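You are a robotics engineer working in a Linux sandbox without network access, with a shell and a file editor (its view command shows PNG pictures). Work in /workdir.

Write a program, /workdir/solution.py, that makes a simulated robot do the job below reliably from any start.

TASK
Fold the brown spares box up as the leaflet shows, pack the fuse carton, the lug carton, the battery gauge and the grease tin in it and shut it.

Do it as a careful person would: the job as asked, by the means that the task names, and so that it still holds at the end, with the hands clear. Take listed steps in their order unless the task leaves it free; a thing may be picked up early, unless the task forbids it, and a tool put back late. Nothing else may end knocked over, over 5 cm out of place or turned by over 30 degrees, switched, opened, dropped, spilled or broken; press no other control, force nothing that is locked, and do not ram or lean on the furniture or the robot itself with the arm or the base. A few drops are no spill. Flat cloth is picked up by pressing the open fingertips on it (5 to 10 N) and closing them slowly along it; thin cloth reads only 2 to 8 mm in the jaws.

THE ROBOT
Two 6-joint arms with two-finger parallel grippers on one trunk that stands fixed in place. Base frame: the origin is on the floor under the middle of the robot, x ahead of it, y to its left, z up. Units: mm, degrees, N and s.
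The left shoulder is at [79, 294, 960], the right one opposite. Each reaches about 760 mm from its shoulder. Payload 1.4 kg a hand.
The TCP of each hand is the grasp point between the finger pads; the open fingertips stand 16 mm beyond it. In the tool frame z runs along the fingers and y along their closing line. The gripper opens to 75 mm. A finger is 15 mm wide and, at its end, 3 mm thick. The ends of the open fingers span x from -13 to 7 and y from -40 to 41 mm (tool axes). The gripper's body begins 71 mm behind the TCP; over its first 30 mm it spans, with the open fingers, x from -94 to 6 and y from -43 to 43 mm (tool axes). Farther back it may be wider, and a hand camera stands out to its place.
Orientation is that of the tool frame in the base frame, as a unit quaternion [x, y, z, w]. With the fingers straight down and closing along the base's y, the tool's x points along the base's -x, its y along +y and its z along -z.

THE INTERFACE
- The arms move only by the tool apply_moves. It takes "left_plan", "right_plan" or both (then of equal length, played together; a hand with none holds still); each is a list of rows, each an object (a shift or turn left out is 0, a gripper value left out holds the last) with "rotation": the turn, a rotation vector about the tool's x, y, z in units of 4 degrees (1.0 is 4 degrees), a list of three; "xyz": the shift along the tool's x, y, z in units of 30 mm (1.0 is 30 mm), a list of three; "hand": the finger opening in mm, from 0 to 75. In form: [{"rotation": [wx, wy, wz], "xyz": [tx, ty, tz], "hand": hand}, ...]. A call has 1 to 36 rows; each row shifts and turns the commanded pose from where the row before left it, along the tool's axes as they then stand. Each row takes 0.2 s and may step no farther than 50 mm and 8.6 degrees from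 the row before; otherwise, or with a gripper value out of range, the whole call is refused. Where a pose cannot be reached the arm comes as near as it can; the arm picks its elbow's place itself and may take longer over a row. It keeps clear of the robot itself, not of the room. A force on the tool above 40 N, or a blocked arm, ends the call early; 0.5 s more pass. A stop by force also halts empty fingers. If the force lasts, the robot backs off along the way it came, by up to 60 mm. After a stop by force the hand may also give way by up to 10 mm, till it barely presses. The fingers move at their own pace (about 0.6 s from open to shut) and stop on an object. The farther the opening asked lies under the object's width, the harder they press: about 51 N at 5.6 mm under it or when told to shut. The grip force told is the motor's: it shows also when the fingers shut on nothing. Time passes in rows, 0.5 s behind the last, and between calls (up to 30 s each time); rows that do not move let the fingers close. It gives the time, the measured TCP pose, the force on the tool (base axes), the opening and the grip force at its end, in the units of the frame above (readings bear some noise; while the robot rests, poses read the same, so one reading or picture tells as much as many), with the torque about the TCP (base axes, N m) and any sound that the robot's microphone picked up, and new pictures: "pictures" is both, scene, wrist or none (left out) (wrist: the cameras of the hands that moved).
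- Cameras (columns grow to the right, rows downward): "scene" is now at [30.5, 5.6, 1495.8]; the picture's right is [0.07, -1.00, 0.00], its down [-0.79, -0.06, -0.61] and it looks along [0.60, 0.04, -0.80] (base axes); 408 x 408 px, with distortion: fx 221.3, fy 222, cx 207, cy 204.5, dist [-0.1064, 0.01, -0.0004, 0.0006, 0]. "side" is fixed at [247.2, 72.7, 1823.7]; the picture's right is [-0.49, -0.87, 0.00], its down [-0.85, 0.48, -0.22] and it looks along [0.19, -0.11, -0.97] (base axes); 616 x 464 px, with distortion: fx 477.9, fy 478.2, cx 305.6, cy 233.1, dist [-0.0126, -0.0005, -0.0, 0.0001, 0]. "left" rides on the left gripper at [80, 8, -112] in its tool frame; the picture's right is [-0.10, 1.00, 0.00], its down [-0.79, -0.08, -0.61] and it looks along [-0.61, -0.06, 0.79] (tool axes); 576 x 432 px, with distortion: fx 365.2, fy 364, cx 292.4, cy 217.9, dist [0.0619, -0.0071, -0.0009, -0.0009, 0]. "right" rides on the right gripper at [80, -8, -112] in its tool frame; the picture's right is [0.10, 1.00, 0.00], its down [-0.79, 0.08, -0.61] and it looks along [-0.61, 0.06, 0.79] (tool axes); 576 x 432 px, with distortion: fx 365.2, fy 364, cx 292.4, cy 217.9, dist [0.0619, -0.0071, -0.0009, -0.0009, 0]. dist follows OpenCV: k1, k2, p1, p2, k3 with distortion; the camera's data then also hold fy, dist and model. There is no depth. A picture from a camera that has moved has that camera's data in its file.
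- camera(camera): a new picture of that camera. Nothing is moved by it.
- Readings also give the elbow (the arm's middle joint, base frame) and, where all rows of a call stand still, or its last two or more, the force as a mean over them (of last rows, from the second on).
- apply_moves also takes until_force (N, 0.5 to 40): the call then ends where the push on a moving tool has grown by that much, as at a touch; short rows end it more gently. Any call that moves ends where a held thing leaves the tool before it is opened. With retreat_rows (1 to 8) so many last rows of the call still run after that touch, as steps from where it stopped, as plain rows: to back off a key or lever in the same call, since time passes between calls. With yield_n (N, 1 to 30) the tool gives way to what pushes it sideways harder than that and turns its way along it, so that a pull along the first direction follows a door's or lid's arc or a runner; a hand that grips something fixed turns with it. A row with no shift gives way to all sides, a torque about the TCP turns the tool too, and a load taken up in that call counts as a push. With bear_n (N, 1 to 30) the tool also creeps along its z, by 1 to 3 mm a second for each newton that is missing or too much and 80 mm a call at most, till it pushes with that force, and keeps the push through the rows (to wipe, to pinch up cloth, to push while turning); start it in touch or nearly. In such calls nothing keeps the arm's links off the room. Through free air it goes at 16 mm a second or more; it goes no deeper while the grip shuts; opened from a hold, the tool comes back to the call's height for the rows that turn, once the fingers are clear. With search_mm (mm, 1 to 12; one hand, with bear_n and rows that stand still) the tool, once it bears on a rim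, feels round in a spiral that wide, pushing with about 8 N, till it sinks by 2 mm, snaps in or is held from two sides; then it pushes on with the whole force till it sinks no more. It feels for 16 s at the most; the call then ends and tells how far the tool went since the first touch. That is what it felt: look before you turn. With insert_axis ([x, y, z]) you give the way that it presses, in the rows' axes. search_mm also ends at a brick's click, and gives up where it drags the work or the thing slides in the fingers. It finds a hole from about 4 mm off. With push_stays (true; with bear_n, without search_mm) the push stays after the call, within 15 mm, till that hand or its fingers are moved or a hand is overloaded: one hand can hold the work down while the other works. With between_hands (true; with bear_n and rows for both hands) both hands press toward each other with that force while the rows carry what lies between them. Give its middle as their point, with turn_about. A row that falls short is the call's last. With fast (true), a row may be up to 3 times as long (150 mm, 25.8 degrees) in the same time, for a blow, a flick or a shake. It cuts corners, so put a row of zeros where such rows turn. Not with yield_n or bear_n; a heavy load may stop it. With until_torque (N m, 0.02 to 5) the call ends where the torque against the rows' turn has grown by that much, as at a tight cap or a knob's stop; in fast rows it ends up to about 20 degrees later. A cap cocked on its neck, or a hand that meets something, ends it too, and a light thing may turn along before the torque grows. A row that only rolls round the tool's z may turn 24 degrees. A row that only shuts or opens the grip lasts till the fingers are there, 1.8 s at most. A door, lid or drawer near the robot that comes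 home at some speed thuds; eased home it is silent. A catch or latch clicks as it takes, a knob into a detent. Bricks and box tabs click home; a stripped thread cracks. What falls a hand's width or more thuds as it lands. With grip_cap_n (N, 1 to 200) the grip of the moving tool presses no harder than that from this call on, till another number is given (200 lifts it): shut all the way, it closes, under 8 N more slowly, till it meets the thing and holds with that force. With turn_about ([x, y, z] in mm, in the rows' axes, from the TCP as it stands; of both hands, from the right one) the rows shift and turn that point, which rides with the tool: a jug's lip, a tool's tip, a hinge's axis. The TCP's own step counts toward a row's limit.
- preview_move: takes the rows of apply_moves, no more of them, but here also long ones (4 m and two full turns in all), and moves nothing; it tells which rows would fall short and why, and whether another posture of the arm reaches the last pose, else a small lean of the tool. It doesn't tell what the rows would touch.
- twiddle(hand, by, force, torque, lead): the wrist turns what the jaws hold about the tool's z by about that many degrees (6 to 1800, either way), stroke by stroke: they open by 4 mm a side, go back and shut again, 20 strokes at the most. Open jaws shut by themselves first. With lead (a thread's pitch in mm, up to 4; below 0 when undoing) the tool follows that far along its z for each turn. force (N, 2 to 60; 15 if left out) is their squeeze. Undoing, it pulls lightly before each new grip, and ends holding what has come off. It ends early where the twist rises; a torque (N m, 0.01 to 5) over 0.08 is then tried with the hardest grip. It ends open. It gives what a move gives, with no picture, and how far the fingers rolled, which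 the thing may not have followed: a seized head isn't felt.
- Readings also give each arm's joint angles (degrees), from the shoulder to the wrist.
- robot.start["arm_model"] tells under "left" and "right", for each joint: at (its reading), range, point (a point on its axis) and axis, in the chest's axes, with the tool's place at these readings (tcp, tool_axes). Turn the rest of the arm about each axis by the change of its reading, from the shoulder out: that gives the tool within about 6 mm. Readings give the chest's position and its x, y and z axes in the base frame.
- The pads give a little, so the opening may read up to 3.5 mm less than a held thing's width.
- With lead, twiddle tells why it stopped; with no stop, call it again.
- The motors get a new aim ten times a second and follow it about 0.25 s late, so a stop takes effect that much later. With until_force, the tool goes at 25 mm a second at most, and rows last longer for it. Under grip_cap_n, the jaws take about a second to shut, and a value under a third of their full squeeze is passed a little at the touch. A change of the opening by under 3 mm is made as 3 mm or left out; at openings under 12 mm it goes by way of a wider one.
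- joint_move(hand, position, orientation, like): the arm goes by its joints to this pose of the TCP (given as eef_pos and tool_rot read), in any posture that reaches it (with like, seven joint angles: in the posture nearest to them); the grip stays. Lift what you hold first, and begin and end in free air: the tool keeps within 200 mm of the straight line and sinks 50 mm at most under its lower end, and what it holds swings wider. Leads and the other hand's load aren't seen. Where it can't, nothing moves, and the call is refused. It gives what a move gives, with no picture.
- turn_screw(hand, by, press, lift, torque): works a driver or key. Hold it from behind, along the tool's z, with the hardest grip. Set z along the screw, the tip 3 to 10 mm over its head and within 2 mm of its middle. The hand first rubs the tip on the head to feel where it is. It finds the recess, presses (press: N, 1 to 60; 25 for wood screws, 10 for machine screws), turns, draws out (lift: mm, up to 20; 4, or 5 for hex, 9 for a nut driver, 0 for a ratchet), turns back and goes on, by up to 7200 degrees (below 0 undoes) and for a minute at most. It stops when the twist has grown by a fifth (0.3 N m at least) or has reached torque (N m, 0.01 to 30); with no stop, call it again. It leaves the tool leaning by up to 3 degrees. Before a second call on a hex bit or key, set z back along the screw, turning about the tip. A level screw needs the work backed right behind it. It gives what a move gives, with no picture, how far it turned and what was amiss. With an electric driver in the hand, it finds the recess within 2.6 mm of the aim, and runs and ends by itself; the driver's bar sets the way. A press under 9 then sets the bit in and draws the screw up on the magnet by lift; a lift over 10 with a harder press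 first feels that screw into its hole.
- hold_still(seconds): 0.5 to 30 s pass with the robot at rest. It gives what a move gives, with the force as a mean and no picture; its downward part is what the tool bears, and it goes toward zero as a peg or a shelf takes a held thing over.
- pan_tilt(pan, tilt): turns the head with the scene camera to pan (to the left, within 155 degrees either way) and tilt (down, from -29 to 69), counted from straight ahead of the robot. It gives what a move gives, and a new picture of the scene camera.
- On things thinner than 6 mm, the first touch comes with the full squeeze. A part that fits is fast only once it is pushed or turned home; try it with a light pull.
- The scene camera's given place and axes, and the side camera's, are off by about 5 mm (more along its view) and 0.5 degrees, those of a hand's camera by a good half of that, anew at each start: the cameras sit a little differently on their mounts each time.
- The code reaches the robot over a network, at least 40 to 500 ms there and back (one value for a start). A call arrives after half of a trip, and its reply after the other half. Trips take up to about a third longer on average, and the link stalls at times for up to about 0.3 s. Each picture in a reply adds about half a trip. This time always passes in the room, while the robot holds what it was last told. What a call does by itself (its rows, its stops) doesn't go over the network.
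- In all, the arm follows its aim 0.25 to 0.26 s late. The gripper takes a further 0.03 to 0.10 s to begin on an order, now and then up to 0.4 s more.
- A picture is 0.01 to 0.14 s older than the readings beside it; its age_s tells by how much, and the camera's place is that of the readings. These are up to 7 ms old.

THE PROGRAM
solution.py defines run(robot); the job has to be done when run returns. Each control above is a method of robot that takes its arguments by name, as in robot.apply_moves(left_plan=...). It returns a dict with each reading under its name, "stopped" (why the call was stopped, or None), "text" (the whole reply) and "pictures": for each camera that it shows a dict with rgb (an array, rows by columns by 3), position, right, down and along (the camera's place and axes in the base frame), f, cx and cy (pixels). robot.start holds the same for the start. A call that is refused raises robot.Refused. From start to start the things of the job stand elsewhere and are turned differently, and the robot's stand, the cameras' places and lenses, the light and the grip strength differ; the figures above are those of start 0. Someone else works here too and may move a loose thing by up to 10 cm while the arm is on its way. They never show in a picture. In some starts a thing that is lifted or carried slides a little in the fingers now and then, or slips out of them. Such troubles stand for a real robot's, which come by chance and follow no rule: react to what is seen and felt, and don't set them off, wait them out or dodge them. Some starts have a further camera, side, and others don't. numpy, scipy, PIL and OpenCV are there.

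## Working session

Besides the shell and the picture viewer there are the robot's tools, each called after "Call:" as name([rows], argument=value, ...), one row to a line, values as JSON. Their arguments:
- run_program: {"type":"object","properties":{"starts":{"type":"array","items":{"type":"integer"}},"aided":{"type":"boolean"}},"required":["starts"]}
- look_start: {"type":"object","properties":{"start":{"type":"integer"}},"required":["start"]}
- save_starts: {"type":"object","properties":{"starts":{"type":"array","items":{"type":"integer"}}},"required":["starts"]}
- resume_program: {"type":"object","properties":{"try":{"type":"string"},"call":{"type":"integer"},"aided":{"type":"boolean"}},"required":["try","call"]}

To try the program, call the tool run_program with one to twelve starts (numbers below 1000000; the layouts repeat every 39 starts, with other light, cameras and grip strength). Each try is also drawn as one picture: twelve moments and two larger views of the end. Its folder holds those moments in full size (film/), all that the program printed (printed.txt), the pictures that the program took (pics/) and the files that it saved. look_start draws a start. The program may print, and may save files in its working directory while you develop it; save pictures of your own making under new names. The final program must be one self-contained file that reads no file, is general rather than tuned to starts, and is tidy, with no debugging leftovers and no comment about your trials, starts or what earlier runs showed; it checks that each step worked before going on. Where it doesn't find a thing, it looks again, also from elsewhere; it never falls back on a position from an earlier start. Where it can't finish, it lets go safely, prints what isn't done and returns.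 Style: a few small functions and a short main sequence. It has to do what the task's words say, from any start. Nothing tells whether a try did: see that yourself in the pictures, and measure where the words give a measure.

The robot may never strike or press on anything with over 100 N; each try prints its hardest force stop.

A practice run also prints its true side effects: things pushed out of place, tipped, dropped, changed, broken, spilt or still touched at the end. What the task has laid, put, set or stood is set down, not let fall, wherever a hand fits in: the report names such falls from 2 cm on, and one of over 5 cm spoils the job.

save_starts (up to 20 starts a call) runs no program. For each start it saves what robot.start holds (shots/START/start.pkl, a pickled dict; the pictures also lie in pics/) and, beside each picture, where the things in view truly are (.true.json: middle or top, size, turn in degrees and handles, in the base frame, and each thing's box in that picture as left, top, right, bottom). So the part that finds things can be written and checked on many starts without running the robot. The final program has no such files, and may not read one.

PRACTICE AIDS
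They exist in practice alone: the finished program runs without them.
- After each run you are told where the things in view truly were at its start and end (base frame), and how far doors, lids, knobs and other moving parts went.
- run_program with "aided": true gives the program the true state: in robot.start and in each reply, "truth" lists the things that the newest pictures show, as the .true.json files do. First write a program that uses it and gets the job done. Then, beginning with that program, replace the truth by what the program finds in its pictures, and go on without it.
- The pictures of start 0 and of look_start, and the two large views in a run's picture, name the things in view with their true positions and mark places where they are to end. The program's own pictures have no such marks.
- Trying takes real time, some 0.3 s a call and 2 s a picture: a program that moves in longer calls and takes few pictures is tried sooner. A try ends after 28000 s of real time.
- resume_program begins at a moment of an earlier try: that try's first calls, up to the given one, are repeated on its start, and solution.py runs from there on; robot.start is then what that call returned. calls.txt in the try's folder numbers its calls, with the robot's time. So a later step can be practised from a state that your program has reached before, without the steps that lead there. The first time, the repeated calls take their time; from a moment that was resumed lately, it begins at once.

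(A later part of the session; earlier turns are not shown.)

```bash
cd /workdir && cat src/j_roll.py src/k_items.py
```

```text
class Push(Task):
    """Push panels up and over with one fingertip, while the other hand holds the base down.

    A row is the fingertip's place (inward from the base's crease, up), the hand's outward lean, its opening,
    and its force (inward, up)."""
    ways = [(.15 * abs(tilt) + .1 * abs(x), (x, outer, tilt))
            for x in (0, 25, -25) for outer in (1, -1) for tilt in (0, 15, -15)]

    def step(self, box, way, inward, up, lean, opening=0, push=0, rise=0):
        x, outer, tilt = way
        out, tip = box.way(0, self.end), box.at(x, self.end * (76.5 - inward), up)
        return with_tip(tip, astride(out, outer, tilt, -lean), opening, -outer).pushing(rise * EZ - push * out, tip)


def slope(angle):
    """A direction (inward, up), counted from straight out over the flat blank."""
    return vec(-cosd(angle), sind(angle))


def crease_moment(rest, angle):
    """In N mm, for one of the long creases."""
    return 240 * np.clip((angle - rest) / (.56 * rest + 17), 0, 1)


class Roll(Push):
    """The front wall goes up, and its top and the inner wall over the ears, till the tabs click home."""
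    hold, end = 15, -1
    touches = 'base', 'front', 'top', 'inner', ('front ear', 1), ('front ear', -1)
    # the angles of front wall, top and inner wall; the fingertip's depth past the edge, the lean and the opening
    STATES = [(9, 42, 0, 17, 25, 0), (21, 55, 0, 17, 25, 0), (38, 64, 0, 17, 20, 20), (57, 70, 0, 16, 15, 40),
              (73, 75, 0, 15, 12, 46), (85, 81, 0, 14, 10, 48), (88, 90, 12, 13, 8, 48), (88, 90, 31, 12, 4, 44),
              (88, 90, 48, 11, -2, 44)]

    def __init__(self, after):
        self.after = after

    def __str__(self):
        return 'rolling the front wall over'

    def done(self, box):
        return box.angles['front'] > 80 and box.angles['top'] + box.angles['inner'] > 165

    def row(self, rests, front, top, inner, depth, lean, opening):
        knee = 48.2 * slope(front)
        edge = knee + 6.7 * slope(front + top) + 46.6 * slope(front + top + inner)
        face = max(front + top + inner, 99 - lean)
        tip = edge - depth * slope(face) - 3 * slope(face + 90)
        levers = np.array([(-y, x) for x, y in (tip if face > 99 - lean else edge) - np.array([(0, 0), knee])])
        force = np.linalg.solve(-levers, (crease_moment(rests[0], front), crease_moment(rests[1], top)))
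        return tip[0], max(4, tip[1] + HALF), lean, opening, *force

    def rows(self, box):
        rests = [box.angles[name] for name in ('front', 'top', 'inner')] if self.ready(box) else (0, 24, 0)
        loaded = rests[0] + 8, min(90, 1.36 * rests[1] + 11), 1.45 * rests[2] + 11
        inward, up = self.row(rests, *np.maximum(rests, (0, 10, 0)), 17, 25, 0)[:2]
        return [(inward - 20, up + 45, 25), (inward - 20, up + 6, 25), (inward - 18, up, 25), (inward, up, 25, 0, .7)] + [
            self.row(rests, *np.maximum(state[:3], loaded), *state[3:]) for state in self.STATES if state[0] > rests[0]]

    def path(self, box, way):
        rows = self.rows(box)
        return [self.step(box, way, *row) for row in rows[:1] + rows[:1:-2][::-1] + [(10, 17, -22, 18, 3, -12), (12, 75, 0, 35)]]

    def footing(self, way):
        return [(way[0], y) for y in (-200, 0, 70)]

    def holds(self, way):
        return [(way[0] + x, y) for y in (45, 62, 25) for x in (0, 25, -25)]

    def do(self, world, arm, way, hold):
        press_down(world, world.other(arm), hold)
        travel(world, arm, self.path(world.box, way)[0])
        box = world.look(arm, 'front', 'top', 'inner')

        def go(*rows, pace=6):
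            arm.go(*(self.step(box, way, *row) for row in rows), pace=pace)
            return 'click' in arm.reply['text']
        go(self.rows(box)[1], pace=15)
        go(*self.rows(box)[2:])
        for _ in range(3):
            arm.grip = 50
            go(*[(10, 17, -10, 15, 4, -4)] * 5, pace=4)
            clicked = go((10, 17, -10, 15, 3, -12), (10, 17, -22, 18, 3, -12), pace=4)
            for arm.grip in (25, 14):
                clicked |= go(*[(10, 17, -22, 18, 3, -12)] * 3)
            if clicked:
                break
            go((10, 17, -10, 15, 4, -2))
        arm.grip = 0
        go((12, 17, -20, 35))
        go((12, 75, 0, 35), pace=12)
        world.look(arm, 'front', 'top', 'inner')
        lift_off(world.other(arm))


class Lift(Handle):
    """Raise the lid off the table by its flap."""
    hold = 10

    def __init__(self, after):
        super().__init__('flap', 0, after)
        self.touches = ['flap']

    def __str__(self):
        return 'raising the lid'

    def done(self, box):
        return box.angles['back'] + box.angles['lid'] > 14

    def raised(self, box, way, angle, force=1.5, flap=60, moment=0):
        box = box.bent({'back': .85 * angle, 'lid': .15 * angle})
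        return self.step(box, way, flap, 3).pushing(force * box.way(0, 0, 1, 'lid'), moment=moment * box.way(1, 0))

    def path(self, box, way):
        return super().path(box, way)[::2] + [self.raised(box, way, angle) for angle in (35, 66)]

    def holds(self, way):
        return [(x, y) for y in (30, 0, 55) for x in (0, 45, -45)]

    def do(self, world, arm, way, hold):
        press_down(world, world.other(arm), hold)
        box = self.take(world, arm, way)
        arm.go(*(self.raised(box, way, angle) for angle in np.linspace(6, 66, 11)), pace=10)
        if box.angles['flap'] > 56:
            arm.go(self.raised(box, way, 64, 2.3, 22, -.22), pace=6)
        arm.go(*(self.raised(box, way, angle, 0, 52) for angle in (54, 42, 30)))
        arm.grip = 0
        arm.go(arm.step.but(opening=55))
        arm.go(arm.step.but(-45 * arm.step.R[:, 2]))
        world.look(arm, 'back', 'lid')
        lift_off(world.other(arm))


def by_ridge(back, lid, angle, along):
    """A fingertip's place (inward, up) against a face that leaves the ridge of lid and flap at this angle."""
    return vec(0, HALF) + 48.1 * slope(back) + 143 * slope(back + lid) + along * slope(angle) - 3 * slope(angle + 90)


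class Raise(Push):
    """Push the lid on till the back wall stands."""
    hold, end, expected, farthest = 10, 1, (20, 0), 27
    touches = 'back', 'lid', 'flap'
    STATES = (32, 8, 45), (50, 12, 40), (70, 14, 32), (86, 16, 25), (90, 26, 25)

    def __init__(self, after):
        self.after = after

    def __str__(self):
        return 'raising the back wall'

    def done(self, box):
        return box.angles['back'] > 32

    def row(self, back, lid, lean, force=0):
        """The fingertip 20 mm under the ridge, pushing square to the lid."""
        tip = by_ridge(back, lid, max(back + lid, 105 - lean), -20)
        return *tip, lean, 0, *force * slope(max(back + lid, 50) + 90)

    def rows(self, box):
        back, lid = (box.angles['back'], box.angles['lid']) if self.ready(box) else self.expected
        inward, up, lean = self.row(back, lid, 45)[:3]
        return [(inward - 55, up + 30, lean), (inward - 30, up, lean), (inward, up, lean, 0, .7, 0)] + [
            self.row(*state, 1.6) for state in self.STATES if sum(state[:2]) > back + lid + 8]

    def path(self, box, way):
        return [self.step(box, way, *row) for row in self.rows(box)]

    def swept(self, box):
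        return box.bent({'back': 90, 'lid': self.farthest})

    def holds(self, way):
        return [(x, y) for y in (-10, 2, -22) for x in (0, 40, -40)]

    def push(self, world, arm, way, hold):
        press_down(world, world.other(arm), hold)
        travel(world, arm, self.path(world.box, way)[0])
        box = world.look(arm, 'back', 'lid', 'flap')
        arm.go(*Raise.path(self, box, way), pace=8)
        return box

    def do(self, world, arm, way, hold):
        box = self.push(world, arm, way, hold)
        arm.go(*(self.step(box, way, *self.row(*state)) for state in self.STATES[3:0:-1]))
        arm.go(arm.step.but(box.way(0, 45, 15)))
        world.look(arm, 'back', 'lid')
        lift_off(world.other(arm))


class Shut(Raise):
    """Bring the lid down with one finger on it and one on its flap, which that finger tucks in."""
    touches = 'back', 'lid', 'flap', 'top', 'inner', 'front', ('wing', 1), ('wing', -1)
    expected, farthest, held = (40, 7), 35, -4
    DOWN = [(90, 27, 60, 25, 14, 1.2, 1), (90, 33, 66, 25, 14, .3, 3.5), (90, 45, 68, 25, 18, 0, 2.7),
            (88, 62, 72, 27, 34, -.7, 3), (86, 72, 78, 29, 48, -1.5, 3.3), (86, 78, 85, 29, 62, -2, 4)]

    def __str__(self):
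        return 'shutting the lid'

    def done(self, box):
        return box.angles['back'] + box.angles['lid'] > 172

    def astride(self, back, lid, flap, ahead, behind, push, down):
        front, rear = by_ridge(back, lid, back + lid + flap, ahead), by_ridge(back, lid, back + lid, -behind)
        return *front, np.degrees(np.arctan2(*(front - rear)[::-1])), norm(front - rear) - 3, push, -down

    def path(self, box, way):
        return super().path(box, way) + [self.step(box, way, *self.astride(*state)) for state in self.DOWN]

    def holds(self, way):
        return [(x, y, 19) for y in (-20, -34) for x in (-32, 32, -48, 48)]

    def do(self, world, arm, way, hold):
        box, holder, rear = self.push(world, arm, way, hold), world.other(arm), way[1]
        steps = self.path(box, way)[-len(self.DOWN):]
        arm.go(*steps[:2], pace=6)
        holder.go(holder.step.but(), pace=4)
        holder.go(holder.step.but(-55 * holder.step.R[:, 2]))
        world.box = self.swept(box)
        park(world, holder)
        arm.go(*steps[2:], pace=6)
        tip = arm.pose().tip(rear)

        def press(R, opening, force):
            arm.go(with_tip(tip, R, opening, rear).pushing(force, tip), pace=4)
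            return arm.pose().tip(rear)
        for opening in np.arange(arm.step.opening, 40, -3.2):
            reached = press(arm.step.R, opening, box.way(0, 2, -10))
            print(' z%.0f' % (reached[2] - TABLE), end='')
            if reached[2] < TABLE + 63:
                break
        tip, rolled = reached, self.step(box, way, 0, 0, 15).R
        press(rolled, opening, -9 * EZ)
        press(rolled, 0, -9 * EZ)
        lift_off(arm)
        world.box = box.bent({'back': 88, 'lid': 92, 'flap': 87})
# ---------------------------------------------------------------- the items
# name: length, width and height; its place in the box (x, y, yaw)

ITEMS = {'fuse carton': ((70, 45, 18), (-43, -19, 90)), 'lug carton': ((65, 48, 20), (43, -21, 90)),
         'battery gauge': ((58, 42, 20), (-41, 45, 0)), 'grease tin': ((50, 50, 19), (43, 43, 90))}


def likeness(view, name, pixel):
    """From -3 to 3: how much each pixel has an item's colour; lettering is filled in."""
    red, green, blue = np.moveaxis(view.rgb / (view.rgb.sum(2, keepdims=True) + 30), 2, 0)
    lime = 2 * green - red - blue - .045
    like = {'fuse carton': (red - green - .17) / .11, 'grease tin': least(lime / .04, (red - green - .015) / .025),
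            'lug carton': least(lime / .05, (green - red + .01) / .03),
            'battery gauge': np.log(62 / (view.rgb.max(2) + 4)) / .35}[name]
    like, letters = (like + 0 * view.brown).clip(-3, 3).astype(np.float32), np.ones((int(3 / pixel) + 5 | 1,) * 2)
    return np.maximum(like, cv2.morphologyEx(np.nan_to_num(like, nan=-3), cv2.MORPH_CLOSE, letters))


class Item:
    """A thing to pack, and where it lies."""

    def __init__(self, name, x, y, yaw, floor=TABLE):
        self.name, self.floor, self.size = name, floor, vec(*ITEMS[name][0])
        self.x, self.y, self.yaw = self.place = vec(x, y, yaw)
        self.round = self.size[0] == self.size[1]

    def rim(self):
        """Points round the item's outline, and the way out at each."""
        if self.round:
            out = turned(np.arange(0, 360, 10)[:, None] * EZ)[..., 0]
            return out * self.size[0] / 2, out
        out = np.repeat([EX, EY, -EX, -EY], 9, axis=0)
        return (out + cross(EZ, out) * np.tile(np.linspace(-.85, .85, 9), 4)[:, None]) * self.size / 2, out

    def balls(self):
        rim, out = self.rim()
        return with_radii(placed(self.place[None], rim - 9 * out)[0] + (self.floor + 11) * EZ, 11)

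    def fitted(self, view, reach, turn=90):
        """The item where its outline best fits a picture, within a reach of this place, and how well (0 to 1)."""
        pixel, turn = norm(view.t - (self.x, self.y, self.floor)) / view.f[0], 0 if self.round else turn
        like, (rim, out), best = likeness(view, self.name, pixel), self.rim(), self.place
        for part in (1, .3, .1, .03):
            steps = np.linspace(-part, part, 13 if part == 1 else 7)
            tried = best + np.array(list(itertools.product(reach * steps, reach * steps, np.unique(turn * steps))))
            P, n = placed(tried, rim) + self.floor * EZ, placed(tried, out, True)
            P[..., 2] += self.size[2] * (dot(view.t - P, n) < 0)
            d = max(pixel, reach * part / 6, 1)
            inner, near_in, near_out, outer = (sample(like, view.pixels(P + k * d * n)) for k in (-1.3, -.5, .5, 1.3))
            fit = least(inner + .7, (inner - outer) / 1.3, .8).clip(-.3) + .2 * (near_in - near_out).clip(-1, 1)
            score = np.nan_to_num(fit, nan=.3).mean(1)
            best = tried[score.argmax()]
        return Item(self.name, *best, self.floor), score.max()

    def width(self, turn):
        return self.size[int(turn % 180 == 0)]

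    def turns(self, width=None):
        """The hand's turns against the item at which the jaws can take it, or take it across this width."""
        return [turn for turn in range(0, 360, 30 if self.round else 90)
                if self.width(turn) < 66 and width in (None, self.width(turn))]

    def grasp(self, way, spare=0, up=0):
        """The hand about the item: turned against it, tilted about the closing line, and wider by spare."""
        turn, tilt = way
        R = turned((self.yaw + turn) * EZ) @ turned(tilt * EY) @ DOWN
        contact = vec(self.x, self.y, self.floor + 11.5 + 4 * abs(sind(tilt)) + up)
        return Step(contact - R @ vec(-1, 0, 9), R, min(75, self.width(turn) + spare))


def spot_item(view, name, allowed):
    """The best place for an item anywhere on these cells of the table, and how well it fits there."""
    like = np.nan_to_num(sample(likeness(view, name, (view.t[2] - TABLE) / view.f[0]), view.pixels(GRID + 14 * EZ)) + .3).clip(0, 1)
    like = cv2.morphologyEx(like, cv2.MORPH_CLOSE, np.ones((7, 7)))
    score = (2 * cv2.blur(like, (11, 11)) - 1.5 * cv2.blur(like, (27, 27))) * allowed
    found = []
    for _ in range(5):
        i, j = np.unravel_index(score.argmax(), score.shape)
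        found.append(Item(name, *GRID[i, j, :2], 0).fitted(view, 18))
        score[max(i - 12, 0):i + 13, max(j - 12, 0):j + 13] = 0
    return max(found, key=lambda option: option[1])
```

```bash
cd /workdir && cat src/l_pack.py src/m_work.py dev/common.py dev/t14.py
```

```text
def other_items(world, item):
    return np.array([other.balls() for other in world.items.values() if other.name != item.name])


def grasp_rooms(world, item, ways):
    """The room that each arm has to take or set down an item in each of these ways."""
    steps = stack([stack([item.grasp(way, 24, up) for up in (0, 75)]) for way in ways])
    others, hands = other_items(world, item), hand_balls(*steps.parts[:3])
    fixed = 3 * np.minimum(world.box.gap(hands, world.box.flat()), gap(hands, others) + 2)
    return np.array([np.minimum(fixed, arm_room(world, arm, steps, items=others)).min(-1) for arm in world.arms])


def pick(world, arm, name, ways):
    """Take an item in the best of these ways, and lift it; gives the way."""
    for _ in range(4):
        item = world.items[name]
        rooms = grasp_rooms(world, item, ways)[world.arms.index(arm)]
        if rooms.max() < 0:
            break
        way = ways[rooms.argmax()]
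        travel(world, arm, item.grasp(way, 40, 75))
        seen = world.look_at(arm, item)
        if norm((seen.place - item.place) * (1, 1, .5)) < 20:
            arm.go(seen.grasp(way, 24, 25), pace=15)
            arm.go(seen.grasp(way, 24), pace=5)
            arm.grip = 22
            arm.wait(7)
            arm.go(seen.grasp(way, 0, 75), pace=10)
            check_grip(arm, item, way)
            del world.items[name]
            return way
    raise Trouble('the %s could not be picked up' % name)


def check_grip(arm, item, way):
    if abs(arm.width + 1 - item.width(way[0])) > 5:
        raise Trouble('the %s is not in the fingers' % item.name)


def held_shift(world, arm, item, way):
    """How far a carried item has slid from the middle of the jaws."""
    check_grip(arm, item, way)
    shift = arm.pose().p - item.grasp(way).p
    held = Item(item.name, *(item.place + shift * (1, 1, 0)), item.floor + shift[2])
    seen, fit = held.fitted(HandView(arm), 14, 6)
    along = turned((item.yaw + way[0]) * EZ)[:, 0]
    print(' held', (seen.place - held.place).round(), '%.2f' % fit, arm.width, end='')
    return along * ((seen.place - held.place) @ along) * (fit > .42)


def set_down(arm, item, way, slid):
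    """Lower a held item till it stands, and let go."""
    item = Item(item.name, *(item.place - slid), item.floor)
    arm.go(item.grasp(way, 0, 75), item.grasp(way, 0, 28), pace=12)
    arm.go(item.grasp(way, 0, -2), pace=4)
    check_grip(arm, item, way)
    standing = arm.pose().p[2] < arm.step.p[2] + 12
    if standing:
        arm.grip = 0
        arm.go(item.grasp(way, 10), pace=3)
        arm.wait(2)
    arm.go(item.grasp(way, 10, 30), item.grasp(way, 10, 75), pace=12)
    return standing


class Pack(Task):
    """Carry an item to its place in the box."""
    touches, TILTS = ['base'], (0, 15, -15, 30, -30)

    def __init__(self, world, name, after):
        self.world, self.name, self.after = world, name, after
        self.item = self.berth(Box(0, 0, 0))
        self.ways = [(.2 * abs(tilt), (turn - self.item.yaw, tilt)) for turn in (90, 270) for tilt in self.TILTS]

    def __str__(self):
        return 'packing the ' + self.name

    def done(self, box):
        return self.name in self.world.packed

    def berth(self, box):
        x, y, yaw = ITEMS[self.name][1]
        return Item(self.name, *box.at(x, y)[:2], box.yaw + yaw, TABLE + 2 * HALF)

    def path(self, box, way):
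        return [self.berth(box).grasp(way, 10, up) for up in (75, 30, 0)]

    def picks(self, way):
        return [(turn, way[1]) for turn in self.item.turns(self.item.width(way[0]))]

    def limits(self):
        item = self.world.items[self.name]
        return np.transpose([grasp_rooms(self.world, item, self.picks(way)).max(1) for _, way in self.ways])

    def awkward(self, item):
        return grasp_rooms(self.world, item, self.picks(self.ways[0][1])).max() < AMPLE

    def do(self, world, arm, way, _):
        pick(world, arm, self.name, self.picks(way))
        travel(world, arm, self.path(world.box, way)[0], 25)
        for _ in range(3):
            berth = self.berth(world.look(arm))
            if set_down(arm, berth, way, held_shift(world, arm, berth, way)):
                break
        else:
            raise Trouble('the %s does not go into the box' % self.name)
        arm.go(berth.grasp(way, 40, 75))
        seen, fit = berth.fitted(HandView(arm), 20, 20)
        print(' packed', ((seen.place - berth.place) @ world.box.R).round(), '%.2f' % fit, end='')
        if fit > .42:
            world.packed.add(self.name)


def set_aside(world, arm, ways, there, way):
    pick(world, arm, there.name, ways)
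    travel(world, arm, there.grasp(way, 0, 75), 25)
    set_down(arm, there, way, ZERO)
    park(world, arm)


def drawing_near(world, item):
    """A move that draws an item toward an arm and away from the box, or None."""
    top, root = vec(item.x, item.y, TABLE + item.size[2]), ROOTS['left' if item.y > world.box.y else 'right']
    shifts, others = 80 * turned(np.arange(0, 360, 20)[:, None] * EZ)[..., 0], other_items(world, item)
    ends = with_radii(top + shifts, 40)[:, None]
    merit = least(world.box.gap(ends), gap(ends, others) + 50, top[0] + shifts[:, 0] - world.table.edge, 110)
    shift = shifts[np.argmax(merit - norm(top + shifts - root).clip(480))]
    grip = best_tow(world, top[None], shift, others)
    return grip and partial(tow, world, *grip, shift)


def clearing(world, item, path):
    """A move that takes an item within easy reach and out of the way of the box on this path, or None."""
    ways = [(turn, tilt) for turn in item.turns() for tilt in (0, 15, -15, 30, -30, 45, -45)]
    rooms = grasp_rooms(world, item, ways)
    if rooms.max() < ENOUGH:
        return drawing_near(world, item)
    i, k = np.unravel_index((rooms - [.3 * abs(tilt) for _, tilt in ways] + 99 * (rooms >= ENOUGH)).argmax(), rooms.shape)
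    arm, ways = world.arms[i], [(turn, ways[k][1]) for turn in item.turns(item.width(ways[k][0]))]
    spots = GRID[::8, ::8][world.free[::8, ::8]]
    clear = world.box.moved(0, 0, 0).gap(unplaced(path, with_radii(spots, 46)[None])[:, :, None]).min(0)
    merit = np.minimum(clear, 150) + .3 * abs(spots[:, 1]) - abs(norm((spots - arm.root)[:, :2]) - 380)
    for spot in [spots[k] for k in np.argsort(-merit) if clear[k] > 55][:15]:
        for yaw in range(0, 180, 30):
            there = Item(item.name, *spot[:2], yaw)
            room = grasp_rooms(world, there, ways)[i]
            if room.max() > AMPLE and not Pack(world, item.name, []).awkward(there):
                return partial(set_aside, world, arm, ways, there, ways[room.argmax()])


def all_tasks(world):
    turns = (120, .15), (135, .2), (148, .3), (155, 1)
    lifts = [Pinch(('side', s), 48, 35, 24) for s in (1, -1)]
    sides = [Wall(lift.name, 84, [lift], turns) for lift in lifts]
    top = Pinch('top', 53.3, 19, 24)
    ears = [Ear((name, s), 76, sides + first) for name, first in (('front ear', [top]), ('back ear', [])) for s in (1, -1)]
    front = Roll(ears[:2])
    starts = [Pinch(name, 39.2, 35, 15, [front]) for name in (('wing', 1), ('wing', -1), 'flap')]
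    wings = [Wall(start.name, 82, [start], turns) for start in starts[:2]]
    lift = Lift(ears + starts + wings)
    back = Raise([lift])
    packs = [Pack(world, name, [back]) for name in ITEMS]
    return lifts + sides + [top] + ears + [front] + starts + wings + [lift, back] + packs + [Shut(packs)]
# ---------------------------------------------------------------- the job

class World:
    """The robot, and what it knows of the things before it."""

    def __init__(self, robot):
        self.robot, self.arms = robot, [Arm(robot, side) for side in ROOTS]
        for arm in self.arms:
            arm.pair = self.arms
        self.gains = self.table = self.box = None
        self.items, self.packed, self.heading, self.rng = {}, set(), [], np.random.default_rng(0)

    def other(self, arm):
        return self.arms[arm is self.arms[0]]

    def look_at(self, arm, item):
        """Where a loose item lies, as the hand over it sees it."""
        view = HandView(arm)
        seen, fit = item.fitted(view, 24, 45)
        if fit < .7:
            seen, fit = spot_item(view, item.name, norm(GRID[..., :2] - item.place[:2]) < 150)
        print(' look_at', (seen.place - item.place).round(), '%.2f' % fit, end='')
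        if fit < .55:
            raise Trouble('the %s is not where it was' % item.name)
        self.items[item.name] = seen = Item(item.name, seen.x, seen.y, item.yaw + wrap(2 * (seen.yaw - item.yaw)) / 2 * (not item.round))
        return seen

    def item_balls(self):
        return np.array([(item.x, item.y, TABLE - 8, 46) for item in self.items.values()]).reshape(-1, 4)


def go_home(world):
    """From the start's posture, straight to where the arms are parked."""
    paths = {arm: np.linspace(arm.angles(arm.step), arm.angles(arm.home), 9)[1:] for arm in world.arms}
    play({arm: [Step(*chain(arm.root, q)[:2], 75) for q in path] for arm, path in paths.items()}, 32)


def let_go(world):
    """Open the hands, lift them clear and park them."""
    for arm in world.arms:
        if norm(arm.step.p - arm.home.p) > 10:
            arm.grip = 0
            arm.go(arm.step.but(opening=min(75, arm.width + 16 * (arm.width > 1))))
            arm.go(arm.step.but(-50 * arm.step.R[:, 2] + 20 * EZ))
    park(world, *world.arms)


def perform(world, task, arm, way, hold):
    world.heading = []
    task.do(world, arm, way, hold)
    park(world, arm, world.other(arm))


def moves(world, tasks):
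    """What could be done next, best first: a task that is due, or moving a thing so that one can be done."""
    due, start = [task for task in tasks if task.ready(world.box)], vec(*world.box.place)
    for task in due:
        plan = best_plan(world, world.box, task, ENOUGH)
        yield plan and partial(perform, world, task, *plan)
    for task in due:
        if isinstance(task, Pack) and task.awkward(world.items[task.name]):
            yield clearing(world, world.items[task.name], start[None])
    places = np.array([*world.heading, *open_places(world)])
    goals = itertools.tee(itertools.chain(world.heading, itertools.islice(good_places(world, tasks, places), 14)))
    for legs, goal in ((legs, goal) for legs, some in zip((2, 3), goals) for goal in some):
        leg = first_leg(world, goal, places, legs)
        if leg:
            blocking = list(itertools.compress(world.items.values(), slide_rooms(world, start, leg[0][None])[1][0]))
            world.heading = [goal] if blocking or (leg[0] != goal).any() else []
            yield clearing(world, blocking[0], slide_paths(world, start, leg[0][None], 7)[0]) if blocking else leg[1]


def advance(world, tasks):
    move = next(filter(None, moves(world, tasks)), None)
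    if not move:
        raise Trouble('the arms cannot reach for ' + str(tasks[0]))
    note(world, move)
    move()


def work(world, tasks):
    for _ in range(70):
        world.survey()
        pending = [task for task in tasks if not task.done(world.box)]
        if not pending:
            return
        try:
            advance(world, pending)
        except Trouble as trouble:
            print(' again:', trouble, end='')
            let_go(world)
    raise Trouble('%s did not work' % pending[0])
import pickle,os,time
np.set_printoptions(suppress=True,linewidth=200,precision=1)
SHORT={'inner wall':'iw','wall top':'wt','front wall':'fw','right front ear':'rfe','left front ear':'lfe','right back ear':'rbe','left back ear':'lbe','right side':'rs','left side':'ls','back wall':'bw','lid':'lid','lid flap':'flap','right lid wing':'rw','left lid wing':'lw'}
KEY={'iw':'inner','wt':'top','fw':'front','rfe':('front ear',1),'lfe':('front ear',-1),'rbe':('back ear',1),'lbe':('back ear',-1),'rs':('side',1),'ls':('side',-1),'bw':'back','lid':'lid','flap':'flap','rw':('wing',1),'lw':('wing',-1)}
ITEM_NAMES=('fuse carton','lug carton','battery gauge','grease tin')
def things(o):
    t=o.get('truth'); t=t if isinstance(t,list) else t['things']
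    return {x['name'].replace('brown spares box','').strip():x for x in t}
LAST={}; SEEN={}
class Spot:
    def __init__(s,x,y,yaw): s.x,s.y,s.yaw=x,y,yaw
def true_box():
    T=LAST; return Box(*T['']['centre'][:2],T['']['yaw'],{KEY[v]:T[k]['now'] for k,v in SHORT.items() if k in T})
def true_items(w):
    b=true_box(); w.packed={n for n in ITEM_NAMES if n in LAST and (abs((vec(*LAST[n]['centre'])-b.t)@b.R)[:2]<(85,62)).all()}
    w.items={n:Item(n,*LAST[n]['centre'][:2],LAST[n]['yaw']) for n in ITEM_NAMES if n in LAST and n not in w.packed}
PLACE=[ZERO]
def report(tag='',full=False):
    T=LAST; now={v:round(T[k]['now']) for k,v in SHORT.items() if k in T}; p=vec(*T['']['centre'][:2],T['']['yaw'])
    ch=[f"{v}={a}" for v,a in now.items() if abs(a-SEEN.get(v,0))>1.5 or full and a]; SEEN.update({v:a for v,a in now.items() if abs(a-SEEN.get(v,0))>1.5})
    if norm((p-PLACE[0])*(1,1,2))>3 or full: ch.insert(0,'%d,%d,%d'%tuple(p)); PLACE[0]=p
    print(' %s[%s%s]'%(tag,' '.join(ch),' tilt%s'%T['']['tilt'] if T['']['tilt'] else ''),end='')
def show(world,tag='',cam=None,full=False):
    world.robot.camera(camera=cam or ('side' if world.side else 'scene')); report(tag,full); return true_box()
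def keep(world,kind,view,**more):
    pic=world.robot.pic; b=true_box(); old=world.__dict__.get('box') or b
    pickle.dump(dict(kind=kind,pic={**pic,'rgb':cv2.imencode('.png',pic['rgb'])[1]},R=view.R,t=view.t,hidden=np.packbits(np.isnan(view.brown)),prior=(old.place,old.angles),true=(b.place,b.angles),fresh=set(world.robot.fresh),
        items={n:(LAST[n]['centre'],LAST[n]['yaw']) for n in ITEM_NAMES if n in LAST},balls=[a.balls(a.pose()) for a in world.arms],doing=getattr(world,'doing',''),table=world.table.__dict__,**more),open('look_%04d.pkl'%world.robot.n,'wb'))
def extra(o,n=150):
    return ' | '.join(l for l in o['text'].split('\n') if not l.startswith(('time','left_','right_','chest','head','left joints','right joints','stops so far')))[:n]
def say(arm,box,tag=''):
    s=arm.pose(); print(tag,arm.side[0],'tip',(s.tip()-box.t)@box.R,'err',(s.tip()-arm.step.tip())@box.R,turn_of(s.R@arm.step.R.T)@box.R,'w %.1f'%arm.width,'g%.0f'%arm.reply[arm.side+'_gripper_force'],extra(arm.reply),end='')
def describe(world,move):
    f,a=move.func,move.args
    if f is perform:
        _,task,arm,way,h=a; return 'DO %s %s %s %s'%(task,arm.side[0],np.hstack(way).round().astype(int),'' if h is None else ((h.tip()-world.box.t)@world.box.R).round())
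    if f is slide: return 'SLIDE %s %s %s'%(a[2].side[0],a[1].name[1],a[-1][-1].round())
    if f is tow: return 'TOW %s %s %s'%(a[1].side[0],a[2].tip().round(),a[3].round())
    return 'ASIDE %s %s'%(a[3].name,a[3].place)
def note(world,move):
    world.doing=describe(world,move); print('\n%d t%.0f'%(world.robot.n,max(a.reply['time'] for a in world.arms)),world.doing,end='')
    if getattr(world,'auto',None): save(world)
def near_yaw(b,old): return b.moved(b.x,b.y,old.yaw+wrap(b.yaw-old.yaw)) if old else b
class TrueWorld(World):
    def look(s,arm,*names):
        v=HandView(arm); keep(s,'look',v,names=names,gains=arm.gains,side=arm.side); report(); s.box=near_yaw(true_box(),s.box); return s.box
    def survey(s):
        v=View(shoot(s.robot,'scene'),s.gains); keep(s,'survey',v,gains=s.gains)
        for a in s.arms: v.hide(a.balls(a.pose()))
        s.free=free_cells(v,s.table); report('S'); s.box=near_yaw(true_box(),s.__dict__.get('box')); true_items(s); return s.box
def setup(robot,fresh=False):
    w=TrueWorld(robot); w.side='side' in robot.start['pictures']; w.auto=True; go_home(w)
    pic=shoot(robot,'scene'); w.gains=white_balance(pic); w.table=Table(View(pic,w.gains)); w.survey(); print('table',w.table.edge,w.table.foot,'%.2f'%w.table.score)
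    f='/workdir/dev/cal/%s.pkl'%os.getcwd().split('start')[-1]
    for a in w.arms: a.gains=white_balance(shoot(robot,a.side))
    if fresh or not os.path.exists(f):
        for a in w.arms:
            sightings,m=calibrate(w,a); E=[]
            for v,R,t,W in sightings:
                Q,p=v.modelled(); Qm,tm=v.mounted(); tip=(TIP-tm)@Qm
                E.append(np.r_[p+Q@tip-(t+R@tip),turn_of(Q@R.T)])
            print(a.side,len(sightings),'%.2f'%m,'off',a.offset,'mount',a.mount,a.root-ROOTS[a.side],'res',np.median(np.abs(E),0)*1.5)
        pickle.dump([(a.offset,a.flex,a.mount,a.droop,a.root) for a in w.arms],open(f,'wb'))
    for a,k in zip(w.arms,pickle.load(open(f,'rb'))): a.offset,a.flex,a.mount,a.droop,a.root=k; a.step=a.pose(); a.go(a.home)
    return w
class Counted:
    def __init__(s,r): s.r=r; s.n=0; s.bad=0; s.start=r.start; s.Refused=r.Refused
    def __getattr__(s,k):
        f=getattr(s.r,k)
        def g(**kw):
            s.n+=1; o=f(**kw)
            if k=='camera':
                s.pic=o['pictures'][kw['camera']]
                if o.get('truth'): s.fresh=things(o); LAST.update(s.fresh)
            if o.get('stopped') or (k!='preview_move' and 'out of reach' in o.get('text','')) or 'leant' in o.get('text',''):
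                left='left the tool' in (o.get('stopped') or ''); print(' ~' if left else ' !!%d %s'%(s.n,extra(o,150).replace('approached as far as the arm can','').replace('the force on the tool passed its limit at','').replace('(the readings are from after the stop)','').split('; the comm')[0]),end=''); s.bad+=not left; assert s.bad<15
            for sound in ('click','thud','crack'):
                if sound in o.get('text',''): print(' *'+sound,end='')
            return o
        return g
def save(world,name=None):
    r=world.robot; d=[{k:(v.parts if isinstance(v,Step) else v) for k,v in a.__dict__.items() if k not in('robot','path','pair')} for a in world.arms]
    for x in d: x['reply']={k:v for k,v in x['reply'].items() if k!='pictures'}
    T=world.table; os.makedirs('/workdir/dev/ck',exist_ok=True)
    pickle.dump((d,dict(LAST),r.n,T.__dict__,world.gains,world.side),open('/workdir/dev/ck/%s_%d.pkl'%(os.path.basename(os.getcwd()).replace('_start','s'),r.n),'wb'))
    if name: print('CHECKPOINT',name,os.path.basename(os.getcwd()),r.n)
def restore(robot,name):
    d,last,n,T,gains,side=pickle.load(open('/workdir/dev/ck/%s.pkl'%name,'rb')); LAST.update(last); robot.n=n
    w=TrueWorld.__new__(TrueWorld); w.robot=robot; w.arms=[]; w.heading=[]; w.rng=np.random.default_rng(n); w.gains=gains; w.side=side; w.auto=True; w.table=Table.__new__(Table); w.table.__dict__.update(T)
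    for x in d:
        a=Arm.__new__(Arm); a.__dict__.update(x); a.robot=robot; a.step=Step(*x['step']); a.home=Step(*x['home']); w.arms.append(a); a.pair=w.arms
    w.survey(); return w
def run(robot):
    try: trial(Counted(robot))
    except Exception:
        import traceback; traceback.print_exc(file=__import__('sys').stdout)
    print('\n'*2500)
def trial(robot):
    w=setup(robot,True); tasks=all_tasks(w); count={}
    def limited(world,move,f=note):
        f(world,move); k=' '.join(world.doing.split()[:5]) if move.func is perform else 'other'; k=k.split(' [')[0]; count[k]=count.get(k,0)+1
        assert count[k]<(22 if k=='other' else 4)
    globals()['note']=limited
    work(w,tasks); print(); show(w,'end',full=True)
```

```bash
cd /workdir && cat dev/t25.py dev/t26.py dev/pb.py; python3 dev/pb.py 065 | grep -i top | head -30; python3 dev/pb.py 066 | grep -i top | head -30
```

```text
VAR={'D':(8,17,16,45),'E':(8,23,16,45),'F':(5,18,13,45)}
class P2(Pinch):
    def pinch(self, arm, box, way, cap, F, L):
        point, axis, out = crease_line(box, self.name, way[0])
        span = self.width * cosd(box.angles[self.name]) - HALF
        opening, d = span + self.inset + 5, self.inset
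        level = -np.degrees(np.arcsin(3 / opening))
        def at(*args): return self.step(box, way, *args)
        def inset(): return np.clip((point - arm.pose().tip(-way[1])) @ out, -5, 35)
        def log(tag,truth=False):
            s=arm.pose(); b=box
            if truth: arm.robot.camera(camera='scene'); b=true_box()
            p,ax,o=crease_line(b,self.name,way[0]); f=vec(*arm.reply[arm.side+'_force'])
            L[tag]=dict(inner=((s.tip(-way[1])-p)@o,s.tip(-way[1])[2]-TABLE),outer=((s.tip(way[1])-p)@o,s.tip(way[1])[2]-TABLE),w=arm.width,f=(f@o,f[2]),phi=b.angles[self.name],phi2=b.angles['inner'],g=arm.reply[arm.side+'_gripper_force'],shift=(b.t-box.t)@o)
        arm.go(at(level, opening, d, 30), at(level, opening, d, 8), pace=15)
        d += self.inset - inset()
        arm.go(at(level, opening, d, 5), at(level, opening, d), at(level, opening, d, 0, F/2, F/2-1), pace=4)
        log('touch')
        level += turn_of(arm.pose().R @ arm.step.R.T) @ axis
        d, lift = inset(), (arm.pose().tip(-way[1]) - arm.step.tip(-way[1]))[2]
        arm.go(at(level, opening, d, lift, F-1, 3), pace=4)
        arm.grip = cap
        arm.go(*[at(level, span + d, d, lift, F-1, 3)] * 3, pace=3)
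        log('grip',True)
        d = inset(); w=arm.width
        e=d*(1-cosd(self.roll))+self.width-np.sqrt(self.width**2-(d*sind(self.roll))**2) if d>12 else 0
        arm.go(at(level + 2, w, d, lift, F, 0, .12), at(self.roll, w-e, d, lift, F, 0, .25), pace=30)
        log('peak',True)
        d = inset()
        arm.go(at(self.roll / 2, arm.width, d, lift, 8), pace=25)
        arm.grip = 0
        arm.go(at(self.roll / 2, min(75,opening + 4), d, lift, 2), at(10, min(75,opening + 4), d, 20), pace=8)
        arm.go(self.hover(box, way), pace=20)
def trial(robot):
    st=int(os.getcwd().split('start')[-1]); w=setup(robot); w.auto=False; LOG=[]; k=st
    for name,width,shift in (('top',53.3,24),(('side',1),48,24),('flap',39.2,15),(('wing',1),39.2,15),(('wing',-1),39.2,15),(('side',-1),48,24)):
        k+=1; v='DEF'[k%3]; big,cap,F,roll=VAR[v]
        t=P2(name,width,30,(),roll,big+3*(name=='top'),shift); w.survey(); plan=best_plan(w,w.box,t,ENOUGH)
        if not plan: k-=1; continue
        arm,way,_=plan; s=t.path(w.box,way)[-1]; give=norm(chain(arm.root,arm.angles(s)+arm.load(s)/STIFFNESS)[0]-s.p)
        print('\n',v,title(name),arm.side[0],way,'give%.0f'%give,end='')
        try:
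            travel(w,arm,t.hover(w.box,way))
            for i in range(3):
                b=w.look(arm,name)
                if i: LOG[-1]['after']=b.angles[name]
                if t.done(b) or i==2: break
                L=dict(v=v,name=name,way=way,give=give,before=b.angles[name],q=arm.angles(s),i=i); LOG.append(L); t.pinch(arm,b,way,cap,F,L)
            park(w,arm)
        except Trouble as e:
            print(' again',end=''); let_go(w)
        pickle.dump(LOG,open('log.pkl','wb'))
ST=int(os.getcwd().split('start')[-1])
class P3(Pinch):
    def manner(self,box):
        first=box.angles['top']+box.angles['inner']<6
        m=(((4,16),(1.5,14))[ST%2]+(34,)) if first else (7,15,45); print(' m',m,end=''); return m
class R3(Roll):
    n=0
    def done(s,box): return s.n>0
    def do(self, world, arm, way, hold):
        self.n+=1
        press_down(world, world.other(arm), hold)
        travel(world, arm, self.path(world.box, way)[0])
        box = world.look(arm, 'front', 'top', 'inner'); rows=self.rows(box)
        arm.go(self.step(box,way,*rows[1]),pace=15); arm.go(*(self.step(box,way,*r) for r in rows[2:4]),pace=6)
        for r in rows[4:-3]:
            arm.go(self.step(box,way,*r),pace=6); world.robot.camera(camera='scene'); b=true_box()
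            tip=arm.pose().tip(-way[1]); R,t=b.frames['inner']; p=(tip-t)@R
            print('\n  err',((tip-arm.step.tip(-way[1]))@box.R).round(),'depth %.0f'%(p[1]+178),'f,t,i %d %d %d'%tuple(b.angles[k] for k in('front','top','inner')),'box',((b.t-box.t)@box.R)[:2].round(),'%.0f'%wrap(b.yaw-box.yaw),end='')
        arm.go(arm.step.but(60*EZ)); lift_off(world.other(arm))
def trial(robot):
    w=setup(robot); w.auto=False; top=P3('top',53.3,19,24); n=[0]
    def limited(world,move,f=note):
        f(world,move); n[0]+=1; assert n[0]<7
    globals()['note']=limited
    work(w,[top,R3([top])])
import pickle,glob,sys,numpy as np
rows=[]
for f in sorted(glob.glob('/workdir/runs/%s_start*/log.pkl'%sys.argv[1])):
    st=f.split('start')[1].split('/')[0]
    for L in pickle.load(open(f,'rb')):
        n=L['name'] if isinstance(L['name'],str) else L['name'][0]
        s='%s s%-2s %-4s g%3d %2d>%3s'%(L['v'],st,n,L['give'],L['before'],'%d'%L['after'] if 'after' in L else '?')
        if 'touch' in L: t=L['touch']; s+=' |dz%4.1f'%(t['inner'][1]-t['outer'][1])
        for k in ('grip','peak'):
            if k in L: t=L[k]; s+=' |i%3d o%3d dz%3d w%2d f%3d%3d g%2d ph%3d sh%3d'%(t['inner'][0],t['outer'][0],t['inner'][1]-t['outer'][1],t['w'],*t['f'],t['g'],t['phi'],t['shift'])
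        rows.append((L['v'],s))
for v,s in sorted(rows,key=lambda r:r[0]):
    if len(sys.argv)<3 or v in sys.argv[2]: print(s)
A s2  top  g 62  0>  8 |dz 2.6 |i-11 o 52 dz  2 w60 f  2 19 g13 ph  0 sh  0 |i -7 o 14 dz-21 w28 f  0 14 g 0 ph  8 sh  0
A s2  top  g 62  8> 15 |dz 2.5 |i-11 o 52 dz  2 w60 f  1 20 g13 ph  8 sh  0 |i -1 o 33 dz-35 w47 f  1 16 g14 ph 40 sh -5
A s2  top  g 62 15> 24 |dz 2.7 |i-12 o 50 dz  2 w59 f  2 19 g10 ph 15 sh  0 |i -3 o 31 dz-35 w46 f  0 16 g13 ph 52 sh -3
A s5  top  g 62  0>  6 |dz 2.8 |i-11 o 52 dz  2 w61 f  0 18 g13 ph  0 sh  1 |i -8 o 18 dz-26 w34 f -2 12 g 0 ph  6 sh  1
A s5  top  g 62  6> 11 |dz 2.9 |i-11 o 52 dz  2 w61 f  1 18 g12 ph  6 sh  0 |i -2 o 33 dz-36 w48 f  2 16 g10 ph 37 sh -2
A s5  top  g 62 11> 21 |dz 3.0 |i-12 o 51 dz  2 w60 f  2 19 g 9 ph 11 sh  0 |i -2 o 31 dz-35 w46 f  2 15 g11 ph 48 sh -1
A s8  top  g 61  0>  4 |dz 2.0 |i-10 o 57 dz  1 w65 f  1 17 g12 ph  0 sh  1 |i -6 o 21 dz-26 w35 f  1 12 g 0 ph  4 sh  0
A s8  top  g 61  4>  5 |dz 2.0 |i -8 o 58 dz  1 w64 f  3 17 g10 ph  4 sh  0 |i -2 o 24 dz-26 w35 f -2 12 g 0 ph  5 sh  0
A s8  top  g 61  5>  5 |dz 2.1 |i -8 o 58 dz  1 w64 f  3 17 g12 ph  5 sh  0 |i -4 o 22 dz-26 w34 f -1 13 g 0 ph  5 sh  0
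B s0  top  g 53  0>  5 |dz 2.8 |i-17 o 52 dz  2 w67 f  0 19 g11 ph  0 sh  2 |i-15 o 21 dz-27 w42 f -1 14 g 0 ph  5 sh  1
B s0  top  g 53  5> 11 |dz 2.9 |i-16 o 53 dz  2 w66 f  1 20 g11 ph  6 sh  0 |i -2 o 37 dz-32 w48 f  0 14 g10 ph 33 sh -5
B s0  top  g 53 11> 20 |dz 2.9 |i-15 o 51 dz  2 w64 f  0 20 g12 ph 12 sh  0 |i -2 o 36 dz-31 w47 f -2 15 g13 ph 44 sh -3
B s12 top  g 61  0>  8 |dz 3.0 |i-15 o 55 dz  2 w67 f  1 19 g13 ph  0 sh  0 |i-10 o 20 dz-24 w36 f -4 12 g 0 ph  8 sh  1
B s12 top  g 61  8> 18 |dz 2.8 |i-15 o 54 dz  2 w66 f  1 19 g12 ph  8 sh  1 |i -1 o 39 dz-33 w49 f  1 11 g 2 ph 39 sh -5
B s12 top  g 61 18> 26 |dz 2.8 |i-15 o 51 dz  2 w64 f  1 18 g 9 ph 18 sh  0 |i  0 o 37 dz-30 w45 f  0 16 g12 ph 53 sh -7
B s3  top  g 59  0> 10 |dz 2.9 |i-16 o 53 dz  2 w66 f  0 19 g11 ph  0 sh  0 |i-12 o 19 dz-24 w37 f -4 14 g 0 ph 10 sh  1
B s3  top  g 59 10> 16 |dz 2.8 |i-14 o 52 dz  2 w64 f  1 19 g 9 ph 10 sh  1 |i -2 o 36 dz-32 w48 f -3 17 g10 ph 39 sh -3
B s3  top  g 59 16> 24 |dz 2.8 |i-15 o 50 dz  2 w63 f  1 19 g10 ph 17 sh  1 |i -2 o 35 dz-31 w46 f  1 13 g11 ph 48 sh -5
B s6  top  g 54  0>  1 |dz 3.2 |i-16 o 51 dz  2 w65 f  1 18 g 9 ph  0 sh  0 |i-11 o 18 dz-22 w34 f  0 12 g 0 ph  1 sh  1
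B s6  top  g 54  1>  3 |dz 3.2 |i-16 o 52 dz  2 w65 f  2 18 g13 ph  1 sh  1 |i-11 o 19 dz-24 w36 f  1 14 g 0 ph  3 sh  1
B s6  top  g 54  3>  3 |dz 3.3 |i-15 o 52 dz  2 w64 f  2 18 g11 ph  3 sh  0 |i-11 o 20 dz-24 w37 f  3 14 g 0 ph  3 sh  0
B s9  top  g 59  0>  2 |dz 3.1 |i-17 o 51 dz  2 w65 f  1 16 g13 ph  0 sh  0 |i-12 o 11 dz-18 w27 f -1 12 g 0 ph  2 sh  2
B s9  top  g 59  2>  8 |dz 3.1 |i-17 o 51 dz  2 w65 f  0 17 g13 ph  2 sh  0 |i-14 o 20 dz-26 w40 f  3 14 g 0 ph  8 sh  1
B s9  top  g 59  8> 10 |dz 3.1 |i-17 o 51 dz  2 w65 f  3 18 g 8 ph  8 sh  0 |i  0 o 37 dz-31 w46 f  2 15 g 9 ph 33 sh -4
C s1  top  g 42  0>  0 |dz 3.0 |i-14 o 54 dz  2 w66 f  2 17 g 6 ph  0 sh  1 |i -9 o 14 dz-18 w27 f -1  8 g 0 ph  0 sh  4
C s1  top  g 42  0>  0 |dz 2.6 |i-15 o 54 dz  2 w66 f  1 18 g12 ph  0 sh  1 |i-10 o 22 dz-25 w39 f  0  7 g 0 ph  0 sh  3
C s1  top  g 42  0>  1 |dz 2.9 |i-16 o 54 dz  2 w67 f  0 18 g11 ph  0 sh  1 |i-12 o 21 dz-26 w40 f  0  8 g 0 ph  0 sh  3
C s4  top  g 58  0>  0 |dz 2.8 |i-15 o 53 dz  2 w66 f  0 16 g11 ph  0 sh  1 |i-11 o  6 dz-13 w19 f -5 11 g 0 ph  0 sh  6
C s4  top  g 58  0>  0 |dz 2.8 |i-14 o 54 dz  2 w66 f  0 15 g 6 ph  0 sh  1 |i-11 o 20 dz-24 w37 f -5 11 g 0 ph  0 sh  4
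C s4  top  g 58  0>  0 |dz 2.6 |i-14 o 53 dz  2 w65 f  2 16 g12 ph  0 sh  2 |i -7 o  6 dz-10 w14 f  1  9 g 0 ph  0 sh  7
D s5  top  g 62  0>  3 |dz 2.7 |i-12 o 51 dz  2 w61 f  1 18 g14 ph  0 sh  0 |i -7 o 16 dz-23 w31 f -2 11 g 0 ph  3 sh  0
D s5  top  g 62  3>  4 |dz 2.8 |i-10 o 52 dz  2 w60 f  1 18 g13 ph  3 sh  0 |i -4 o 15 dz-18 w24 f -1 12 g 0 ph  4 sh  0
E s12 top  g 67  0> -1 |dz 2.8 |i -4 o 55 dz  2 w57 f  1 20 g12 ph  1 sh  0 |i 11 o 36 dz-26 w32 f  0 16 g21 ph  5 sh -3
E s12 top  g 67 -1>  0 |dz 3.0 |i  0 o 52 dz  1 w50 f  1 17 g10 ph  0 sh  1 |i  7 o 21 dz-15 w17 f -1 17 g20 ph  1 sh  0
E s6  top  g 65  0> -1 |dz 3.1 |i  4 o 51 dz  0 w43 f  1 20 g15 ph  0 sh  0 |i  6 o 36 dz-30 w39 f  2 17 g18 ph  4 sh  0
E s6  top  g 65 -1>  0 |dz 3.3 |i -2 o 49 dz  1 w49 f  0 20 g11 ph  0 sh  0 |i  5 o 28 dz-24 w30 f  0 17 g11 ph  2 sh  0
F s1  top  g 50  0>  0 |dz 2.7 |i -7 o 54 dz  2 w58 f  1 17 g14 ph  0 sh  1 |i  0 o 19 dz-18 w23 f  1  9 g 0 ph  0 sh  2
F s1  top  g 50  0>  0 |dz 2.8 |i -7 o 53 dz  2 w58 f  2 18 g15 ph  0 sh  2 |i  7 o 19 dz-11 w13 f  0  7 g 0 ph  0 sh -1
```

```bash
cd /workdir && cat dev/S.py dev/v5.py | head -80; ls runs | tail -40 | tr '\n' ' '; for d in runs/064*; do echo $d $(ls $d/look_*.pkl | wc -l); done; df -h /workdir | tail -1
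```

```text
import glob as _g,sys,pickle
for _f in sorted(_g.glob('/workdir/src/[a-y]_*.py')): exec(compile(open(_f).read(),_f,'exec'))
np.set_printoptions(suppress=True,linewidth=200,precision=1)
exec(open('S.py').read()); import u,time
class Rb:
    def __init__(s,st): s.start=st
for s in range(39):
    st=u.start(s); tr=u.truth(s); w=World(Rb(st)); pic=st['pictures']['scene']; v=View(pic,white_balance(pic))
    for a in w.arms:
        B=a.balls(a.pose()); B[-6:,3]=55; v.hide(B)
    T=Table(v); allowed=T.before_leaflet(GRID); line=[]; t0=time.time()
    for n in ITEMS:
        it,sc=spot_item(v,n,allowed); c=tr[n]['centre']; vis=np.isfinite(sample(v.brown,v.pixels(vec(*c)+np.array([[30,0,0],[-30,0,0],[0,30,0],[0,-30,0]])))).mean()
        line.append('%4d %4d %3d s%.2f %s'%(it.x-c[0],it.y-c[1],0 if it.round else wrap(2*(it.yaw-tr[n]['yaw']))/2,sc,' ' if vis==1 else 'H'))
    print('%2d'%s,' | '.join(line),'%.1f'%(time.time()-t0))
056_start0 057_start0 058_start0 059_start0 060_start0 061_start0 062_start0 063_start0 064_start12 064_start17 064_start2 064_start3 064_start4 064_start8 065_start0 065_start1 065_start12 065_start16 065_start17 065_start2 065_start3 065_start4 065_start5 065_start6 065_start8 065_start9 066_start1 066_start12 066_start3 066_start5 066_start6 066_start9 067_start0 067_start1 067_start3 067_start4 067_start5 067_start6 067_start8 067_start9 runs/064_start12 21
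runs/064_start17 83
runs/064_start2 1
runs/064_start3 73
runs/064_start4 60
runs/064_start8 127
/dev/vda        252G  3.5G   78G   5% /
```

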